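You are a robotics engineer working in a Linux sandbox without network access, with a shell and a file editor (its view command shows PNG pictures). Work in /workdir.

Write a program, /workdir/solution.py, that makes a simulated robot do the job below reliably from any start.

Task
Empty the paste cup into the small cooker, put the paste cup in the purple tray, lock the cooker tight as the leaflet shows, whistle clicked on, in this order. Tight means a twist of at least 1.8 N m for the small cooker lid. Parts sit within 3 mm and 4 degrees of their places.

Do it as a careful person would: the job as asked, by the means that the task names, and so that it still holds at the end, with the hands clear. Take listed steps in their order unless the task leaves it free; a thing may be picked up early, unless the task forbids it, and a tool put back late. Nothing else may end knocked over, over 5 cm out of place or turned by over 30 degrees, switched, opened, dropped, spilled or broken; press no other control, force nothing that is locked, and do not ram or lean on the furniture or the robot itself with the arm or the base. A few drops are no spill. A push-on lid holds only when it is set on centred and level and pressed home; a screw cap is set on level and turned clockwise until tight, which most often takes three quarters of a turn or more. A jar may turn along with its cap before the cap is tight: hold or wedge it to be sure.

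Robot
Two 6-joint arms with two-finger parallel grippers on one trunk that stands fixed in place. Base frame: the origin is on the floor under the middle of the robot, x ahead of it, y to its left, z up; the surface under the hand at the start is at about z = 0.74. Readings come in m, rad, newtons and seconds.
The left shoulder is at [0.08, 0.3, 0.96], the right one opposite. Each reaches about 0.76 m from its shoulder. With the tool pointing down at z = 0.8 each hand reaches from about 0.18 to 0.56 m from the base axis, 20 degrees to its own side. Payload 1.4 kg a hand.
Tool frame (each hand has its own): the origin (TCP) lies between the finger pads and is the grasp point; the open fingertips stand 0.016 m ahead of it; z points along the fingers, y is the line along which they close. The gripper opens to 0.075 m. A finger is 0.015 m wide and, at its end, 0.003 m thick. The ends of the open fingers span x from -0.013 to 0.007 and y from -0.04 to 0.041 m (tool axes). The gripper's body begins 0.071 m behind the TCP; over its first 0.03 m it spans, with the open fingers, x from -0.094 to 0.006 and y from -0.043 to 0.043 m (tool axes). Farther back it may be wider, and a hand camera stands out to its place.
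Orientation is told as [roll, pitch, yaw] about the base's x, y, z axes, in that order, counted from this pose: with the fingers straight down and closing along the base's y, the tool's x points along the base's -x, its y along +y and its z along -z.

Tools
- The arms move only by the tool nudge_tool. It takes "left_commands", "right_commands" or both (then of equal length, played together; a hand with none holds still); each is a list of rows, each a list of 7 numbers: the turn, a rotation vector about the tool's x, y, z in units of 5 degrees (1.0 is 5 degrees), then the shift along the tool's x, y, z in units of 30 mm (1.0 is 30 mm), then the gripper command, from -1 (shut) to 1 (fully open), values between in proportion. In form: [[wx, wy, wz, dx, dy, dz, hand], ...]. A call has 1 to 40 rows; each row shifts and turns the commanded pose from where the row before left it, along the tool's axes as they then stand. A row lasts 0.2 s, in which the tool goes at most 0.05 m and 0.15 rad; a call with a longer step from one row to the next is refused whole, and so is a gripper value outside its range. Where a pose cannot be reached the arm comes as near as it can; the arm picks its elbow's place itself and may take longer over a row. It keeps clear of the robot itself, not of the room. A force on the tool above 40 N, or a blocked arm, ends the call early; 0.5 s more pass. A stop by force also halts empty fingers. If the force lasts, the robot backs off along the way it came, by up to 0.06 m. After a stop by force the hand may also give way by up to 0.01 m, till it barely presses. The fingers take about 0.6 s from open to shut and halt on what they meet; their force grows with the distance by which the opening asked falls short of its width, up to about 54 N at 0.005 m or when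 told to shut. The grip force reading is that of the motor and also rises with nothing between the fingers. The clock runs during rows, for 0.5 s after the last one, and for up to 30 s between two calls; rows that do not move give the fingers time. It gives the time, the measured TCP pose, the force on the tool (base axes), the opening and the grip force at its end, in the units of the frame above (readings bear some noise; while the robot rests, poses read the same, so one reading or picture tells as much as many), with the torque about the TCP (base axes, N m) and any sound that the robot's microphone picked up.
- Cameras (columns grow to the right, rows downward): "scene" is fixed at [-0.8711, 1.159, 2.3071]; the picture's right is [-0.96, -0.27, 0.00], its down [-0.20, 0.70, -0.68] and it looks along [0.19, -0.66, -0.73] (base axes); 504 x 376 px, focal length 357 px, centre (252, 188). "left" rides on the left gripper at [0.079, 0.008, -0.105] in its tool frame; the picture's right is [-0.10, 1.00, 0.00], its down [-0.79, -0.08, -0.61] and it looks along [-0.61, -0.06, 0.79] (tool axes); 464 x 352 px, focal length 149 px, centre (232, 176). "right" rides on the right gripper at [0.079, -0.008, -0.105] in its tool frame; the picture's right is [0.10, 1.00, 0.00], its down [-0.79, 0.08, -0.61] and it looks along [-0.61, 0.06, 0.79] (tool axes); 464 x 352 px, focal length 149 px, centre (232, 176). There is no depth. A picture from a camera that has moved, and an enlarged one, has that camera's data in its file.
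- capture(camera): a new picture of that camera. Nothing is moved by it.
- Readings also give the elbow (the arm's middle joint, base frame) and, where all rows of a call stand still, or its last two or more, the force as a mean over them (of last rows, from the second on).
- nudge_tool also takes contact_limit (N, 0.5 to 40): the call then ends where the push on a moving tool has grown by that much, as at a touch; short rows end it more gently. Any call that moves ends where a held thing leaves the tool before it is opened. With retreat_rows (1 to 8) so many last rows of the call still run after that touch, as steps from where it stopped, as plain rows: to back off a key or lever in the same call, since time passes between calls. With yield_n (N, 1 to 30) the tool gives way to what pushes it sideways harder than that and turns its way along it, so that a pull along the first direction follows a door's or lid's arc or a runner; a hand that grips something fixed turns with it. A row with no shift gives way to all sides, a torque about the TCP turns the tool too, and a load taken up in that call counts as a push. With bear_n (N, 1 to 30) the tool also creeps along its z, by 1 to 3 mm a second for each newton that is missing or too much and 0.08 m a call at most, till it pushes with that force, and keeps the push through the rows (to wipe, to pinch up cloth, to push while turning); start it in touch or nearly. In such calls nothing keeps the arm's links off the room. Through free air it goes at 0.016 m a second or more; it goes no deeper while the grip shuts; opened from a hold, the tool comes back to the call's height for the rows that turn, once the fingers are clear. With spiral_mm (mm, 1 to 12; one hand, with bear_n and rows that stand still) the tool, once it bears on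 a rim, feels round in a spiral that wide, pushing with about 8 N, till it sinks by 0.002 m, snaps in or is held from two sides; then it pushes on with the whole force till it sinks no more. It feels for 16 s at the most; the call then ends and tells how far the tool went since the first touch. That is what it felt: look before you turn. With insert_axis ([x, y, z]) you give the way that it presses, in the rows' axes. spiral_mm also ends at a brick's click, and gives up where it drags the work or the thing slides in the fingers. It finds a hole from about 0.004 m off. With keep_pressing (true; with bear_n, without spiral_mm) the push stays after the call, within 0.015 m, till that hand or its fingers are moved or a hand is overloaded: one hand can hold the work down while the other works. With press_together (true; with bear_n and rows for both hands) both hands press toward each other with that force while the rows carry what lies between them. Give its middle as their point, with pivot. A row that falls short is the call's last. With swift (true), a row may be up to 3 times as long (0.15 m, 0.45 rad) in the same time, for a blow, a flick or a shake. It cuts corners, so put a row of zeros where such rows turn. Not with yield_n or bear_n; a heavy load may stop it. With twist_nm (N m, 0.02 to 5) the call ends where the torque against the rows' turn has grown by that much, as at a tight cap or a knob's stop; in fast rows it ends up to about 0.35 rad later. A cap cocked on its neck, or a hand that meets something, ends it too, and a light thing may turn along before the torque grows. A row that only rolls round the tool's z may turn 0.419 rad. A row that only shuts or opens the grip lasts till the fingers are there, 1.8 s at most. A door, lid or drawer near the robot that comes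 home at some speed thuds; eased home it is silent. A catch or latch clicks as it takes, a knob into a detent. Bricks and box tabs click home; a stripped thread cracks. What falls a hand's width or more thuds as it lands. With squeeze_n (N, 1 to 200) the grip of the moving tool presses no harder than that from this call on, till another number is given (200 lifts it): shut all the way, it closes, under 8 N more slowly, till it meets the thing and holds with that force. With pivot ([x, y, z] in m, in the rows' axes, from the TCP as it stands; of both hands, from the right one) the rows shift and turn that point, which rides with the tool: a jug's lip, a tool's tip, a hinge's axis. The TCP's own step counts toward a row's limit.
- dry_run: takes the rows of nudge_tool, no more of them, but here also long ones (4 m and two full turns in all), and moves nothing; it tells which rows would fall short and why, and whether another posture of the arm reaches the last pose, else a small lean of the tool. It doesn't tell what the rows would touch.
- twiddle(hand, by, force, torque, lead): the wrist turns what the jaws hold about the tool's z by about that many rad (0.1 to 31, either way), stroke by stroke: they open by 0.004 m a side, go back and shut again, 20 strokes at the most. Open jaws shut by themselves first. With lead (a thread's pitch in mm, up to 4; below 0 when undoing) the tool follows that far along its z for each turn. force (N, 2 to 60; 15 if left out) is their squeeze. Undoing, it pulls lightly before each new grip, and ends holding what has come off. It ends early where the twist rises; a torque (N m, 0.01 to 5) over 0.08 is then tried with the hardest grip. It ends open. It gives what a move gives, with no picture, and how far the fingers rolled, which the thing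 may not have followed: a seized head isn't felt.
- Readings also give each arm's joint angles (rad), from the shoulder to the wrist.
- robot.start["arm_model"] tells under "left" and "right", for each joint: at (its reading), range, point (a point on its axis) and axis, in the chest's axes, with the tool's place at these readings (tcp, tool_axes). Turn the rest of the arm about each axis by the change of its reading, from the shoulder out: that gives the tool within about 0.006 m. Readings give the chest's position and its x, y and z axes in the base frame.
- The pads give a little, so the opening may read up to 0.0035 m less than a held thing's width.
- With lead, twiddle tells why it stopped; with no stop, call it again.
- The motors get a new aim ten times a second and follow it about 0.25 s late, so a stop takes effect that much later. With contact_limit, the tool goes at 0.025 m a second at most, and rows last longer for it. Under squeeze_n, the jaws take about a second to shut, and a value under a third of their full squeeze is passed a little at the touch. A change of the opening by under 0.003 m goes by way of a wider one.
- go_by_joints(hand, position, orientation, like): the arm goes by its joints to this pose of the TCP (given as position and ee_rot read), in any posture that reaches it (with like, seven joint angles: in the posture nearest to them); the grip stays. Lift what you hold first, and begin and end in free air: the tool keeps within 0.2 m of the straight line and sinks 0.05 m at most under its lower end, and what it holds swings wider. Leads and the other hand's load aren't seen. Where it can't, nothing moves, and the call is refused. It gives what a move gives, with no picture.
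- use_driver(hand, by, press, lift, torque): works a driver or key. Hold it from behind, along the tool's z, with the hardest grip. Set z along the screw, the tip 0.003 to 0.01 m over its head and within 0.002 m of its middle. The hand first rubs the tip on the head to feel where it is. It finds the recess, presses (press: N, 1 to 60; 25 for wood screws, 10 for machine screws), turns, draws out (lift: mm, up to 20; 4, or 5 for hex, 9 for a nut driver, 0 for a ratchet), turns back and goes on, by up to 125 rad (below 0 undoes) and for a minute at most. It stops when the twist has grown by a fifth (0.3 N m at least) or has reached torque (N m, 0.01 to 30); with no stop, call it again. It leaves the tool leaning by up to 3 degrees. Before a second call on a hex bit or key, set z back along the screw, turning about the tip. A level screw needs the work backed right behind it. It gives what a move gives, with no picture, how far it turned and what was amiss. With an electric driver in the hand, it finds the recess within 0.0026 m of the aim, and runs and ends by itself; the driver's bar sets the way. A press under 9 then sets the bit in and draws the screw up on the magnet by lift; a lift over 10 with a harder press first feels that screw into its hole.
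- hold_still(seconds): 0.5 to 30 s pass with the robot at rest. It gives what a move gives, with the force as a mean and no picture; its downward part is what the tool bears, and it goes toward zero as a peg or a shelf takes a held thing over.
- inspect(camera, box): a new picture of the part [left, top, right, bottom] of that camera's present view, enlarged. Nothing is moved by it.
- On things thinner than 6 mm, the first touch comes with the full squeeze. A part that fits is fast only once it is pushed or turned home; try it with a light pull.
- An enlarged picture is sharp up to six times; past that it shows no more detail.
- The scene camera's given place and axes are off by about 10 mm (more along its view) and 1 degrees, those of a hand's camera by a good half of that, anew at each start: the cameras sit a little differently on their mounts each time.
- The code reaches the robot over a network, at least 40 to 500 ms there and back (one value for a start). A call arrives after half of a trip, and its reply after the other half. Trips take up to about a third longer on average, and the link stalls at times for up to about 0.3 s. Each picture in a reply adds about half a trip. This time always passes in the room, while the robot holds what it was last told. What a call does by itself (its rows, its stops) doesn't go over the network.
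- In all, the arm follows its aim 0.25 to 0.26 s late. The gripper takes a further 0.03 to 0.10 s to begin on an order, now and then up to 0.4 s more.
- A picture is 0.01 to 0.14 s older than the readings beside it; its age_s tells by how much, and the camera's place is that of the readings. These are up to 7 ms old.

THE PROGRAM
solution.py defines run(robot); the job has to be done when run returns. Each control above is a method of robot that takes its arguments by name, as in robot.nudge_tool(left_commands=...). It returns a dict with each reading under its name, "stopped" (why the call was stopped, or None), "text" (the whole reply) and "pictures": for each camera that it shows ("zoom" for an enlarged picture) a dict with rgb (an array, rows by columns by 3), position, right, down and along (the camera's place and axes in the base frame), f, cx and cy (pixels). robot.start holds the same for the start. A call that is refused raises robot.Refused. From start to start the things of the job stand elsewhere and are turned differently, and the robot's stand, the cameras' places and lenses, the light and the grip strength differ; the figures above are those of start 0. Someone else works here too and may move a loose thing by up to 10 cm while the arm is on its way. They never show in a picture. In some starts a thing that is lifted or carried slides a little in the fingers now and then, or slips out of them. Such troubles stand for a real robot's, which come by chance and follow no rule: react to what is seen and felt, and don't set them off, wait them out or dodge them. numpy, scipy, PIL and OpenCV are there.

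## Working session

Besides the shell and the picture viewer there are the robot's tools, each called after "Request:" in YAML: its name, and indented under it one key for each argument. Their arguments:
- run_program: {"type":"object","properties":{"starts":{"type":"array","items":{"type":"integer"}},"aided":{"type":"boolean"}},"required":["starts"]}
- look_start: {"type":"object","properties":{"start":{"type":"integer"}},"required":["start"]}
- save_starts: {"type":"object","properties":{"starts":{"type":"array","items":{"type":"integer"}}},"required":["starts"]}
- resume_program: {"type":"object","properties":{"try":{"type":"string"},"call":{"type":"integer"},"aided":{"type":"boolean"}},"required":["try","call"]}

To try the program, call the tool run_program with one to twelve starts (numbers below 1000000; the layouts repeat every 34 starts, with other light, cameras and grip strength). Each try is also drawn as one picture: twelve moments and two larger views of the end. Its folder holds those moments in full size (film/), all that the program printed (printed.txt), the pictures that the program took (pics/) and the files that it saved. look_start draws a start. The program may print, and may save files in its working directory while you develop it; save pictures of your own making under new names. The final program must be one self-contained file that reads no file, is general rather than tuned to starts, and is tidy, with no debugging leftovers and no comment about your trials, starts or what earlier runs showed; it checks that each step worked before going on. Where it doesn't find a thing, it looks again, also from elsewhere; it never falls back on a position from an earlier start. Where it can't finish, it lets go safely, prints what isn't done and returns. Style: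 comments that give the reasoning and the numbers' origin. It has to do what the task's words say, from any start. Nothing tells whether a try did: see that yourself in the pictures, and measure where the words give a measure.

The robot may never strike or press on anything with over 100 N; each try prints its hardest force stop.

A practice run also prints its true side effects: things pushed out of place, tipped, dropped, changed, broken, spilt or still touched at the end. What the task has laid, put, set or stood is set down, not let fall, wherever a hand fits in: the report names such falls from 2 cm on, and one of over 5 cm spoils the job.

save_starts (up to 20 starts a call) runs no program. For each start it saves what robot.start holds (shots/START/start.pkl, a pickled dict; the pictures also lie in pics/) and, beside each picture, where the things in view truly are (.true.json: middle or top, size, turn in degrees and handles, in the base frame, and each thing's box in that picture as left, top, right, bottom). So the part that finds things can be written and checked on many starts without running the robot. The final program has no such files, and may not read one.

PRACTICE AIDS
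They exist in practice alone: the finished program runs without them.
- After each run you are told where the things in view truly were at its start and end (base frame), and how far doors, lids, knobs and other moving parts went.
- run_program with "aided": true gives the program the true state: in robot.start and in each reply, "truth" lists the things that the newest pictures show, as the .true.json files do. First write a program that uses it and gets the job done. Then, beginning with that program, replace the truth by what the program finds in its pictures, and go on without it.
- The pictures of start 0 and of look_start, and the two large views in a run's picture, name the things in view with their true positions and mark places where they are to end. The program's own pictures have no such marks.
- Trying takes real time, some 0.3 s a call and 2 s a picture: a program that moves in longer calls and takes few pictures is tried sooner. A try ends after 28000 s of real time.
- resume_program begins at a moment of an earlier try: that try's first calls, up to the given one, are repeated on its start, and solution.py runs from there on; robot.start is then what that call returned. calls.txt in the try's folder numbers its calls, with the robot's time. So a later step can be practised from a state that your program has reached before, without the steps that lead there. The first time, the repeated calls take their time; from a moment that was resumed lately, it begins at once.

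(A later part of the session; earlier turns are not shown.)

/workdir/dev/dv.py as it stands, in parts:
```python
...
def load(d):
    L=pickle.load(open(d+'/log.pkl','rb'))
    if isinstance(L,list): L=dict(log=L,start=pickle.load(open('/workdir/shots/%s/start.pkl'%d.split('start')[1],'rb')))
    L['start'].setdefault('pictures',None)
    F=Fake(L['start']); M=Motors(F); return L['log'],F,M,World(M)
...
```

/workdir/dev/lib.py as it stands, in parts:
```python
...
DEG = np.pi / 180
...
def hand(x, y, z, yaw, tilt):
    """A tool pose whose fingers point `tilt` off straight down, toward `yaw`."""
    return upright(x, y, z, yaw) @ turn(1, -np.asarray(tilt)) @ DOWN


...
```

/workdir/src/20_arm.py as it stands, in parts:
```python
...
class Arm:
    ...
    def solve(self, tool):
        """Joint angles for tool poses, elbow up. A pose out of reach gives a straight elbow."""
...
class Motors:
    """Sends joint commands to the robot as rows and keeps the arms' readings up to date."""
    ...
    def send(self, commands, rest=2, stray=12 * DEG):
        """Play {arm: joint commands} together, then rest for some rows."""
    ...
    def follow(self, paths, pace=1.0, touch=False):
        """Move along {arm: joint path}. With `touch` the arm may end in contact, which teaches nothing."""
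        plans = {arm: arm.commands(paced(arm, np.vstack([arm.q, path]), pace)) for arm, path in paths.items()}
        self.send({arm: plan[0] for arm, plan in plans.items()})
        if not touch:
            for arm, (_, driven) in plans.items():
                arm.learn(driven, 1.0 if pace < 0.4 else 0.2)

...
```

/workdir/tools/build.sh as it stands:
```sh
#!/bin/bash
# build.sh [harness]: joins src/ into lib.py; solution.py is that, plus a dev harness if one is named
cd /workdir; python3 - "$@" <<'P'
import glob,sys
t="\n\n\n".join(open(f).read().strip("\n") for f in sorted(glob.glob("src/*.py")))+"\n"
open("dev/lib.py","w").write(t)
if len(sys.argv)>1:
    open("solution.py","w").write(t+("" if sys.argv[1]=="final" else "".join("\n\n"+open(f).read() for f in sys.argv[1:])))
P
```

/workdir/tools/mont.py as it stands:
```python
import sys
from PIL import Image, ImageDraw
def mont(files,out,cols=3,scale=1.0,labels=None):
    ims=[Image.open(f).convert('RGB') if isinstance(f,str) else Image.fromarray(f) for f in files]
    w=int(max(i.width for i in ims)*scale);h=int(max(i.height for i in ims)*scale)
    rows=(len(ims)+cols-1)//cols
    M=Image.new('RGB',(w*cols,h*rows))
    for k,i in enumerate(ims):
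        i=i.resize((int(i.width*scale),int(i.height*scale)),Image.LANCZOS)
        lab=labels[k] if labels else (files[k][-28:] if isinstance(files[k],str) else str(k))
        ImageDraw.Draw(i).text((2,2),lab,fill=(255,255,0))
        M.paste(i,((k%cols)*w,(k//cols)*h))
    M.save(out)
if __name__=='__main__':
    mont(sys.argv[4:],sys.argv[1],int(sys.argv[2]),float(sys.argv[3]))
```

View /workdir/tmp/m.png

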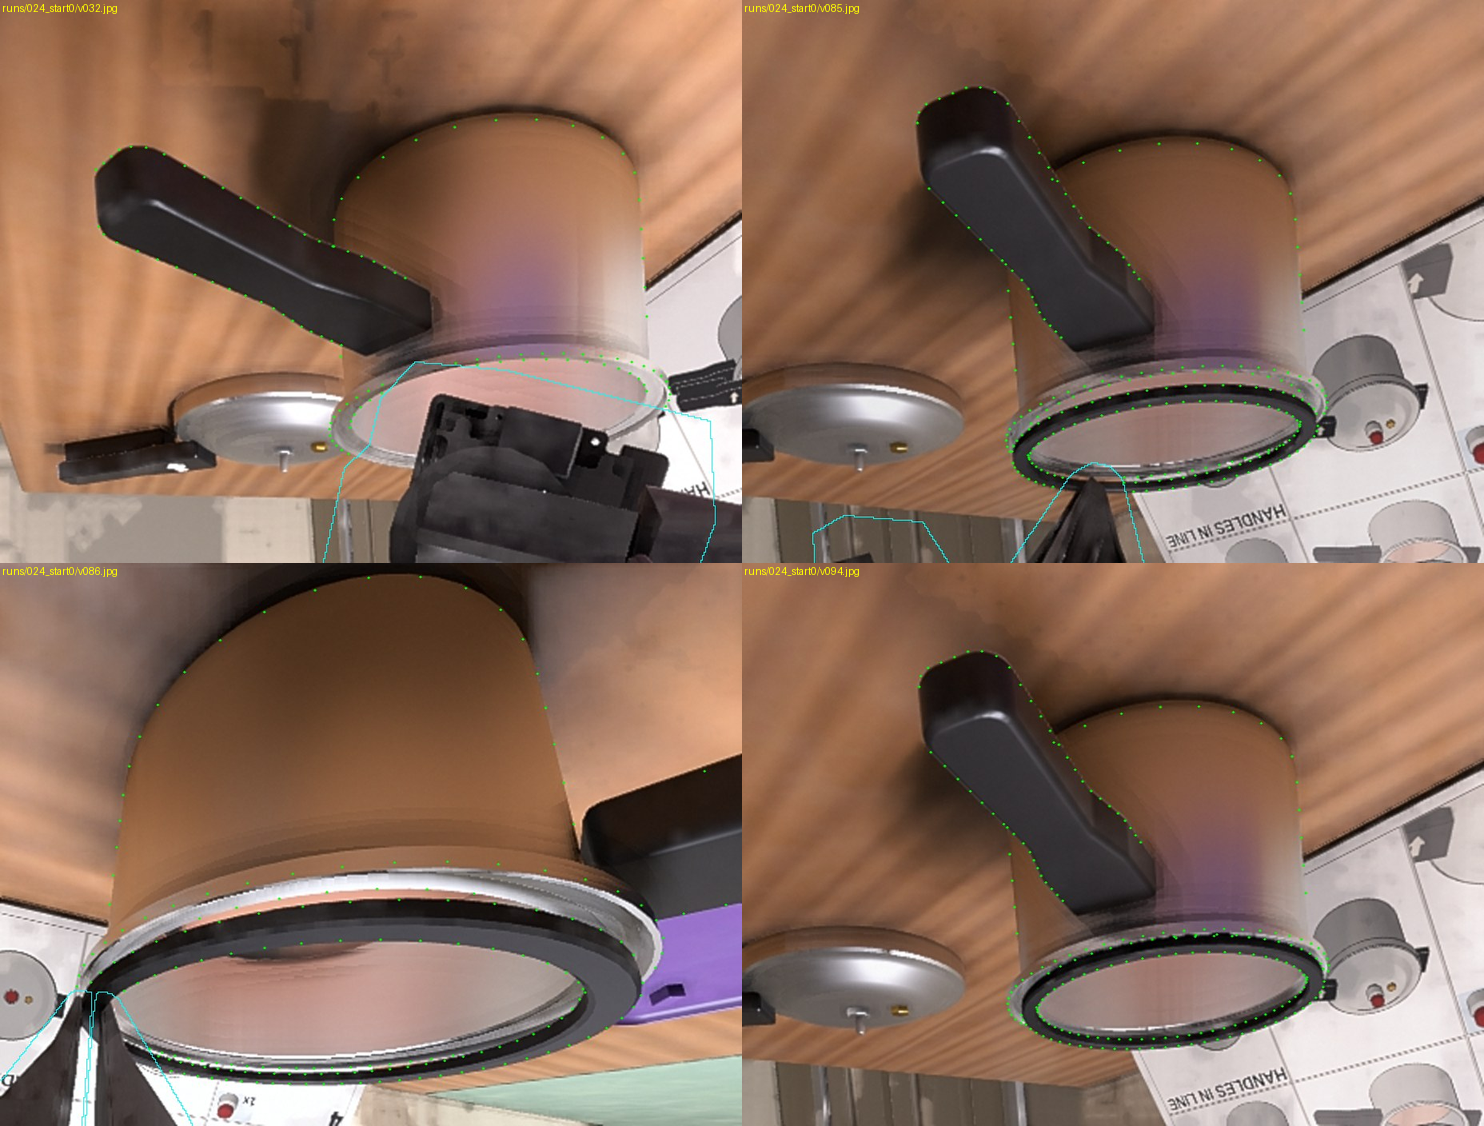

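```bash
cd /workdir && ls -la --time-style=full-iso runs/ | tail -22 | awk '{print $7,$9}' && cat > dev/h_fric.py <<'E'
def run(robot):
    import pickle
    M=Motors(robot); L,Rr=M.arms; log=[]; t=[0]
    take=M.take
    def tk(r): t[0]=r['time_s']; take(r)
    M.take=tk
    def note(label): log.append((label,t[0],[a.command.copy() for a in M.arms],[a.q.copy() for a in M.arms],[a.wrench.copy() for a in M.arms]))
    home={L:L.solve(hand(0.42,0.2,1.0,0,40*DEG)),Rr:Rr.solve(hand(0.52,-0.3,1.0,0,38*DEG))}
    M.follow({a:np.linspace(a.q,home[a],20) for a in M.arms}); note('home')
    def step(dl,dr,rows=1,rest=1,label=''):
        M.send({a:np.linspace(a.command,a.command+np.array(d)*DEG,rows+1)[1:] for a,d in ((L,dl),(Rr,dr))},rest=rest); note(label)
    one=np.ones(6)
    for sgn in (1,-1):
        step(sgn*one*3,sgn*one*3,4,2,'pre')
        for i in range(10): step(sgn*one*0.1,sgn*one*0.25,label='creep')
        step(0*one,0*one,1,5,'wait')
    # reversal in small steps
    for i in range(12): step(one*0.3,one*0.4,label='rev')
    for rows,d in ((1,2),(1,2),(4,2),(4,2),(10,2),(10,2),(2,6)):
        step(-one*d,-one*d*0.5,rows,2,'land%d'%rows)
    for rows,d in ((2,6),(1,2),(1,2),(4,2),(4,2),(10,2),(10,2)):
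        step(one*d,one*d*0.5,rows,2,'land%d'%rows)
    pickle.dump(log,open('fric.pkl','wb'))
E
tools/build.sh dev/h_fric.py
```

```text
17:15:34.449783806 016_start0
17:21:44.965796575 017_start0
17:46:21.625847468 018_start0
17:56:58.157869405 019_start0
18:03:51.889883664 020_start0
18:03:45.585883447 020_start4
18:13:24.281903391 021_start0
18:12:54.185902354 021_start1
18:13:16.549903125 021_start10
18:12:22.745901271 021_start11
18:12:54.161902353 021_start13
18:13:24.185903388 021_start2
18:12:47.737902132 021_start3
18:13:20.629903265 021_start5
18:12:20.529901194 021_start6
18:12:54.057902350 021_start7
18:12:24.977901347 021_start8
18:12:21.573901230 021_start9
18:19:54.805916851 022_start28
18:20:00.537917048 022_start4
19:21:08.657069127 023_start0
19:35:27.337098721 024_start0
```

Request:
run_program:
  starts: [0,5]

```text
start 0: the program ran to its end; ended at 74 s after 51 calls; force stops 0; side effects: none; picture: runs/025_start0/film.png
truly, at the start (base frame, m): paste cup middle [0.437, -0.315, 0.776], turned -90.0 degrees; small cooker middle [0.509, -0.157, 0.794], turned 150.0 degrees; kanji tray top [0.491, 0.119, 0.744], turned -93.0 degrees; gasket middle [0.546, 0.115, 0.757], turned -93.0 degrees; small cooker lid middle [0.468, -0.527, 0.765], turned -145.0 degrees; red-topped whistle middle [0.41, 0.184, 0.759], turned 87.0 degrees; purple tray middle [0.491, 0.119, 0.747], turned -93.0 degrees; leaflet middle [0.787, -0.185, 0.873], turned -90.0 degrees
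truly, at the end (base frame, m): paste cup middle [0.437, -0.315, 0.776], turned -90.0 degrees; small cooker middle [0.509, -0.157, 0.794], turned 150.0 degrees; kanji tray top [0.491, 0.119, 0.744], turned -93.0 degrees; gasket middle [0.546, 0.115, 0.757], turned -93.0 degrees; small cooker lid middle [0.468, -0.527, 0.765], turned -145.0 degrees; red-topped whistle middle [0.41, 0.184, 0.759], turned 87.0 degrees; purple tray middle [0.491, 0.119, 0.747], turned -93.0 degrees; leaflet middle [0.787, -0.185, 0.873], turned -90.0 degrees

start 5: the program ran to its end; ended at 69 s after 51 calls; force stops 0; side effects: none; picture: runs/025_start5/film.png
truly, at the start (base frame, m): paste cup middle [0.458, -0.315, 0.776], turned -94.0 degrees; small cooker middle [0.464, -0.131, 0.794], turned 179.0 degrees; kanji tray top [0.533, 0.192, 0.744], turned -173.0 degrees; gasket middle [0.54, 0.138, 0.757], turned -173.0 degrees; small cooker lid middle [0.482, -0.557, 0.765], turned 127.0 degrees; red-topped whistle middle [0.582, 0.284, 0.759], turned 7.0 degrees; purple tray middle [0.533, 0.192, 0.747], turned -173.0 degrees; leaflet middle [0.788, -0.211, 0.873], turned -88.0 degrees
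truly, at the end (base frame, m): paste cup middle [0.458, -0.315, 0.776], turned -94.0 degrees; small cooker middle [0.464, -0.131, 0.794], turned 179.0 degrees; kanji tray top [0.533, 0.192, 0.744], turned -173.0 degrees; gasket middle [0.54, 0.138, 0.757], turned -173.0 degrees; small cooker lid middle [0.482, -0.557, 0.765], turned 127.0 degrees; red-topped whistle middle [0.582, 0.284, 0.759], turned 7.0 degrees; purple tray middle [0.533, 0.192, 0.747], turned -173.0 degrees; leaflet middle [0.788, -0.211, 0.873], turned -88.0 degrees
```

```bash
cd /workdir && cat > tmp/f.py <<'E'
import pickle,numpy as np,sys
np.set_printoptions(precision=2,suppress=True,linewidth=200,floatmode='fixed',sign=' ')
D=np.pi/180
for run in sys.argv[1:]:
    log=pickle.load(open(f'runs/{run}/fric.pkl','rb')); last=None
    print(run)
    for lab,t,c,q,w in log:
        c,q=np.array(c)/D,np.array(q)/D
        print('%-6s %5.1f'%(lab,t),'L',c[0]-q[0],'R',c[1]-q[1])
E
python3 tmp/f.py 025_start0
```

```text
025_start0
home     2.9 L [-0.38 -1.17  1.05 -1.00  0.54 -0.41] R [-0.40 -1.30 -1.05 -1.10 -0.50  0.57]
pre      4.8 L [ 0.28  0.89  0.43  0.92  1.03  0.44] R [ 0.27  0.93  0.73  1.02  0.55  0.32]
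creep    5.8 L [ 0.42  0.76  0.55  0.66  0.75  0.62] R [ 0.39  1.12  0.62  1.07  0.60  0.63]
creep    6.9 L [ 0.49  0.78  0.59  0.67  0.62  0.65] R [ 0.44  1.29  0.42  1.33  0.35  0.70]
creep    8.0 L [ 0.33  0.88  0.57  0.81  0.83  0.63] R [ 0.52  0.91  0.74  0.74  0.26  0.64]
creep    9.1 L [ 0.46  0.84  0.63  0.84  0.57  0.71] R [ 0.40  0.97  1.00  0.75  0.54  0.41]
creep   10.2 L [ 0.51  0.62  0.53  0.34  0.66  0.73] R [ 0.40  1.15  0.39  0.92  0.58  0.65]
creep   11.2 L [ 0.37  0.73  0.61  0.35  0.79  0.75] R [ 0.59  1.03  0.47  0.90  0.28  0.81]
creep   12.3 L [ 0.29  0.77  0.80  0.34  0.82  0.46] R [ 0.41  1.32  0.09  1.11  0.57  0.35]
creep   13.4 L [ 0.30  0.90  0.70  0.63  0.96  0.48] R [ 0.47  0.98  0.53  0.93  0.61  0.59]
creep   14.5 L [ 0.34  0.83  0.71  0.75  0.74  0.57] R [ 0.46  1.12  0.61  1.01  0.64  0.84]
creep   15.6 L [ 0.35  0.98  0.22  0.89  0.88  0.56] R [ 0.40  1.11  0.36  1.07  0.62  0.61]
wait    17.5 L [ 0.38  0.88  0.33  0.73  0.78  0.61] R [ 0.37  1.03  0.28  0.95  0.60  0.57]
pre     19.4 L [-0.29 -0.64 -1.24 -0.84 -0.91 -0.37] R [-0.37 -1.58 -0.44 -1.54 -0.63 -0.58]
creep   20.4 L [-0.28 -0.76 -1.16 -0.89 -0.89 -0.43] R [-0.41 -1.46 -0.58 -1.26 -0.72 -0.66]
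creep   21.5 L [-0.20 -0.90 -1.15 -1.08 -0.98 -0.38] R [-0.49 -1.37 -0.87 -1.27 -0.50 -0.84]
creep   22.6 L [-0.31 -0.93 -1.00 -1.11 -0.53 -0.48] R [-0.43 -1.30 -0.87 -1.21 -0.58 -0.70]
creep   23.7 L [-0.33 -0.95 -0.80 -0.77 -0.70 -0.52] R [-0.60 -1.32 -1.03 -1.26 -0.43 -0.52]
creep   24.8 L [-0.29 -1.08 -0.83 -0.75 -0.62 -0.55] R [-0.59 -1.20 -1.11 -0.98 -0.28 -0.66]
creep   25.9 L [-0.32 -1.03 -0.96 -0.80 -0.70 -0.40] R [-0.61 -1.28 -1.28 -1.04 -0.32 -0.76]
creep   26.9 L [-0.47 -1.12 -0.83 -0.92 -0.66 -0.49] R [-0.51 -1.44 -1.07 -1.04 -0.48 -0.74]
creep   28.0 L [-0.42 -1.14 -1.03 -0.76 -0.78 -0.61] R [-0.62 -1.49 -0.71 -1.15 -0.30 -0.95]
creep   29.1 L [-0.41 -1.25 -1.03 -0.93 -0.81 -0.67] R [-0.46 -1.48 -0.93 -1.01 -0.60 -0.85]
creep   30.2 L [-0.34 -1.15 -1.16 -0.96 -0.61 -0.47] R [-0.73 -1.55 -0.95 -1.06 -0.26 -0.78]
wait    32.2 L [-0.31 -1.19 -1.02 -1.04 -0.57 -0.44] R [-0.69 -1.53 -0.85 -1.14 -0.17 -0.75]
rev     33.3 L [-0.06 -0.92 -0.72 -0.60 -0.33 -0.20] R [-0.34 -1.19 -0.29 -0.82  0.15 -0.39]
rev     34.4 L [ 0.07 -0.59 -0.50 -0.22  0.07 -0.04] R [-0.08 -0.77  0.03 -0.36  0.45 -0.01]
rev     35.5 L [ 0.26 -0.31 -0.20  0.06  0.23  0.31] R [ 0.18 -0.34  0.41  0.04  0.50  0.32]
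rev     36.6 L [ 0.47  0.02  0.02  0.42  0.58  0.54] R [ 0.51  0.03  0.79  0.39  0.40  0.62]
rev     37.6 L [ 0.73  0.37  0.30  0.62  0.62  0.69] R [ 0.48  0.37  1.06  0.72  0.50  0.49]
rev     38.7 L [ 0.64  0.63  0.50  0.51  0.60  0.80] R [ 0.33  0.75  0.95  0.71  0.67  0.42]
rev     39.8 L [ 0.50  0.85  0.84  0.62  0.89  0.70] R [ 0.47  0.95  0.79  0.94  0.55  0.57]
rev     40.9 L [ 0.40  1.04  0.66  0.89  0.95  0.57] R [ 0.38  1.19  0.74  1.08  0.64  0.49]
rev     42.0 L [ 0.42  1.06  0.56  0.96  1.00  0.39] R [ 0.51  0.97  1.13  0.83  0.62  0.65]
rev     43.0 L [ 0.46  0.71  0.75  0.50  0.98  0.73] R [ 0.36  0.86  1.18  0.54  0.57  0.71]
rev     44.1 L [ 0.64  0.70  0.79  0.57  0.77  0.73] R [ 0.60  0.86  1.23  0.65  0.52  0.93]
rev     45.2 L [ 0.45  0.91  0.61  0.78  0.95  0.48] R [ 0.45  1.11  0.91  0.69  0.52  0.79]
land1   46.5 L [-0.22 -1.07 -1.09 -1.02 -0.91 -0.68] R [-0.23  0.04  0.07 -0.32 -0.28 -0.13]
land1   47.8 L [-0.29 -0.98 -0.95 -0.79 -0.61 -0.57] R [-0.36 -0.90 -0.35 -1.28 -0.26 -0.58]
land4   49.7 L [-0.39 -0.90 -1.37 -0.82 -0.72 -0.48] R [-0.31 -1.35 -1.05 -0.94 -0.75 -0.59]
land4   51.5 L [-0.63 -1.01 -1.33 -0.77 -0.72 -0.79] R [-0.29 -1.72 -0.46 -1.35 -0.72 -0.37]
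land10  54.6 L [-0.31 -0.80 -1.07 -1.23 -0.78 -0.46] R [-0.37 -1.57 -0.72 -1.19 -0.76 -0.71]
land10  57.7 L [-0.36 -0.63 -1.16 -1.33 -0.87 -0.72] R [-0.41 -1.71 -0.76 -1.21 -0.55 -0.42]
land2   59.6 L [-0.42  0.05 -1.48 -1.10 -0.88 -0.89] R [-0.43 -1.82 -0.30 -1.37 -0.36 -0.58]
land2   61.4 L [-0.06  0.58  0.54  0.89  0.83  0.58] R [ 0.41  0.88  0.99  0.99  0.69  0.63]
land1   62.7 L [ 0.17  0.87  0.35  0.81  1.12  0.44] R [ 0.46  0.64  0.97  0.82  0.43  0.65]
land1   64.0 L [ 0.29  1.14  0.34  0.46  0.86  0.86] R [ 0.48  0.74  1.33  0.94  0.50  0.45]
land4   65.9 L [ 0.40  0.98  1.00  0.53  0.78  0.46] R [ 0.40  0.50  1.42  0.71  0.41  0.60]
land4   67.8 L [ 0.52  0.92  0.51  1.03  0.78  0.49] R [ 0.44  0.78  1.33  0.74  0.45  0.65]
land10  70.9 L [ 0.56  1.07  0.56  0.83  0.78  0.63] R [ 0.34  0.68  1.44  0.86  0.81  0.61]
land10  74.0 L [ 0.69  1.02  0.50  0.43  0.71  0.84] R [ 0.40  0.37  1.52  0.28  0.58  0.37]
```

```bash
cd /workdir && python3 tmp/f.py 025_start5 | awk 'NR%3==0' | cut -c1-110; python3 tools/mont.py tmp/m.png 2 0.8 runs/024_start0/v008.jpg runs/024_start0/v048.jpg runs/024_start0/v054.jpg runs/024_start0/v038.jpg; cat dev/lay.py; cat tmp/p2.py | head -40
```

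```text
pre      4.6 L [ 0.09  0.80  0.50  1.18  0.86  0.58] R [ 0.23  1.27  0.19  1.21  0.64  0.28]
creep    7.6 L [ 0.11  0.87  0.62  0.93  0.81  0.33] R [ 0.26  1.31  0.62  1.04  1.01  0.64]
creep   10.5 L [ 0.18  0.91  0.55  0.94  0.63  0.58] R [ 0.51  1.27  0.76  0.54  0.54  0.58]
creep   13.6 L [ 0.18  0.99  0.52  1.04  0.56  0.55] R [ 0.43  1.38  0.53  1.05  0.58  0.56]
pre     18.1 L [-0.55 -0.88 -1.09 -1.10 -0.29 -0.72] R [-0.38 -1.50 -1.20 -0.99 -0.68 -0.51]
creep   21.1 L [-0.42 -0.87 -1.02 -0.78 -0.25 -0.50] R [-0.47 -1.56 -1.11 -1.07 -0.52 -0.65]
creep   24.0 L [-0.35 -1.00 -1.12 -0.82 -0.37 -0.44] R [-0.36 -1.65 -0.87 -1.01 -0.64 -0.70]
creep   27.0 L [-0.31 -0.93 -1.40 -0.51 -0.54 -0.54] R [-0.45 -1.74 -0.46 -1.23 -0.66 -0.62]
rev     30.7 L [-0.14 -0.67 -1.06 -0.36 -0.20 -0.30] R [-0.05 -1.27 -0.15 -0.53 -0.35 -0.25]
rev     34.0 L [ 0.27  0.26 -0.26  0.59  0.60  0.45] R [ 0.41 -0.08  0.41  0.81  0.54  0.58]
rev     36.9 L [ 0.31  0.62  0.64  0.86  0.57  0.68] R [ 0.30  1.03  1.02  0.58  0.69  0.28]
rev     39.9 L [ 0.56  0.92  0.56  1.01  0.33  0.98] R [ 0.38  1.25  0.74  0.78  0.67  0.48]
land1   43.0 L [-0.40 -0.97 -1.44 -0.67 -0.48 -0.76] R [-0.47  0.15  0.13 -0.88 -0.11 -0.42]
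land4   47.8 L [-0.30 -0.45 -1.69 -1.07 -0.66 -0.72] R [-0.30 -1.71 -0.52 -1.19 -0.80 -0.25]
land2   55.5 L [-0.30 -0.57 -0.99 -1.26 -0.49 -0.55] R [-0.22 -1.81 -0.51 -1.30 -0.69 -0.63]
land1   59.7 L [ 0.70  0.76  0.57  0.77  0.01  0.90] R [ 0.48  0.89  1.25  0.46  0.54  0.78]
land10  66.2 L [ 0.49  1.27  0.23  1.20  0.51  0.62] R [ 0.44  0.80  1.48  0.49  0.58  0.58]
"true layouts as World objects"
import json
from dv import *
def layout(s):
    T={}
    for c in ('scene','left','right'):
        for o in json.load(open(f'/workdir/shots/{s}/pics/000_{c}.true.json'))['things']: T[o['name']]=o
    F=Fake(pickle.load(open(f'/workdir/shots/{s}/start.pkl','rb'))); M=Motors(F); W=World(M)
    for t in W.things: t.pose=true_pose(T,t.name)
    if W.leaflet.pose is None:
        c=T['small cooker']['centre']; W.leaflet.pose=upright(c[0]+0.28-0.0965,c[1]-0.03,.74,0)
    if W.whistle.pose is None: W.whistle.pose=W.tray.pose@shift(-.06,-.08,.004)
    x=W.leaflet.pose[0,3]; W.area=((x-.33,W.lid.pose[1,3]-.03),(x-.05,W.tray.pose[1,3]))
    return M,W,Planner(W)
import sys; sys.path[:0]=['dev']
from lay import *
def d(r): 
    if not np.isfinite(r[0]): return '---'
    return '%s%.1f/%d'%(r[1].name[0],r[0],round(np.arccos(-r[2][2,2])/DEG))
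def put(P,t,arm,tool,goal):
    sc,tl=P.access(arm,t,goal,(turn(2,P.holds[t].yaws)@tool)[None]); i=sc[:,0].argmax() if len(sc) else 0
    if not len(sc) or not np.isfinite(sc[i,0]): return False
    t.pose=goal.world()[i]; return True
def at_(t): return '@%.2f,%.2f'%tuple(t.pose[:2,3])+(',%d'%(heading(t.pose)/DEG) if t.turns else '')
def carry(P,t,goal):
    o=''
    for k in range(2):
        r=P.transfer(t,goal)
        if np.isfinite(r[0]): put(P,t,r[1],r[2],goal); return o+d(r)
        g=P.stopover(t,goal); r=P.transfer(t,g)
        if not np.isfinite(r[0]): return o+'FAIL(%d)'%len(g.poses)
        put(P,t,r[1],r[2],g); o+=d(r)+at_(t)+'>'
    return o+'FAIL'
for s in [int(a) for a in sys.argv[1:]] or range(34):
    M,W,P=layout(s); t0=time.time(); o='%2d'%s
    g=P.tray_places(); r=P.transfer(W.cup,g,pour=True); o+=' cup '+d(r)
    if not put(P,W.cup,r[1],r[2],g):
        ok=put(P,W.cup,r[1],r[2],P.stopover(W.cup,g)); o+=(at_(W.cup)+'>'+carry(P,W.cup,g)) if ok else 'FAIL'
    o+='(%d)'%(P.room_at(W.cup,W.cup.pose[None])[0]*1e3)
    o+=' gas '+carry(P,W.gasket,Goal(W.pot,shift(z=GASKET_SEAT)[None])); W.gasket.pose=None
    goal=upright(0,0,LID_SEAT,LOCK_TURN)
    o+=' lid '+carry(P,W.lid,Goal(W.pot,goal[None])); W.lid.pose=W.pot.pose@goal@turn(2,-.17)
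    sc,pu=P.pushers(W.pot.pose); o+=' push %.1f'%sc
    W.lid.pose=W.pot.pose@shift(z=LID_SEAT)
    o+=' whi '+carry(P,W.whistle,Goal(W.lid,shift(z=WHISTLE_SEAT)[None]))
    print(o,'%.0fs'%(time.time()-t0),flush=True)
```

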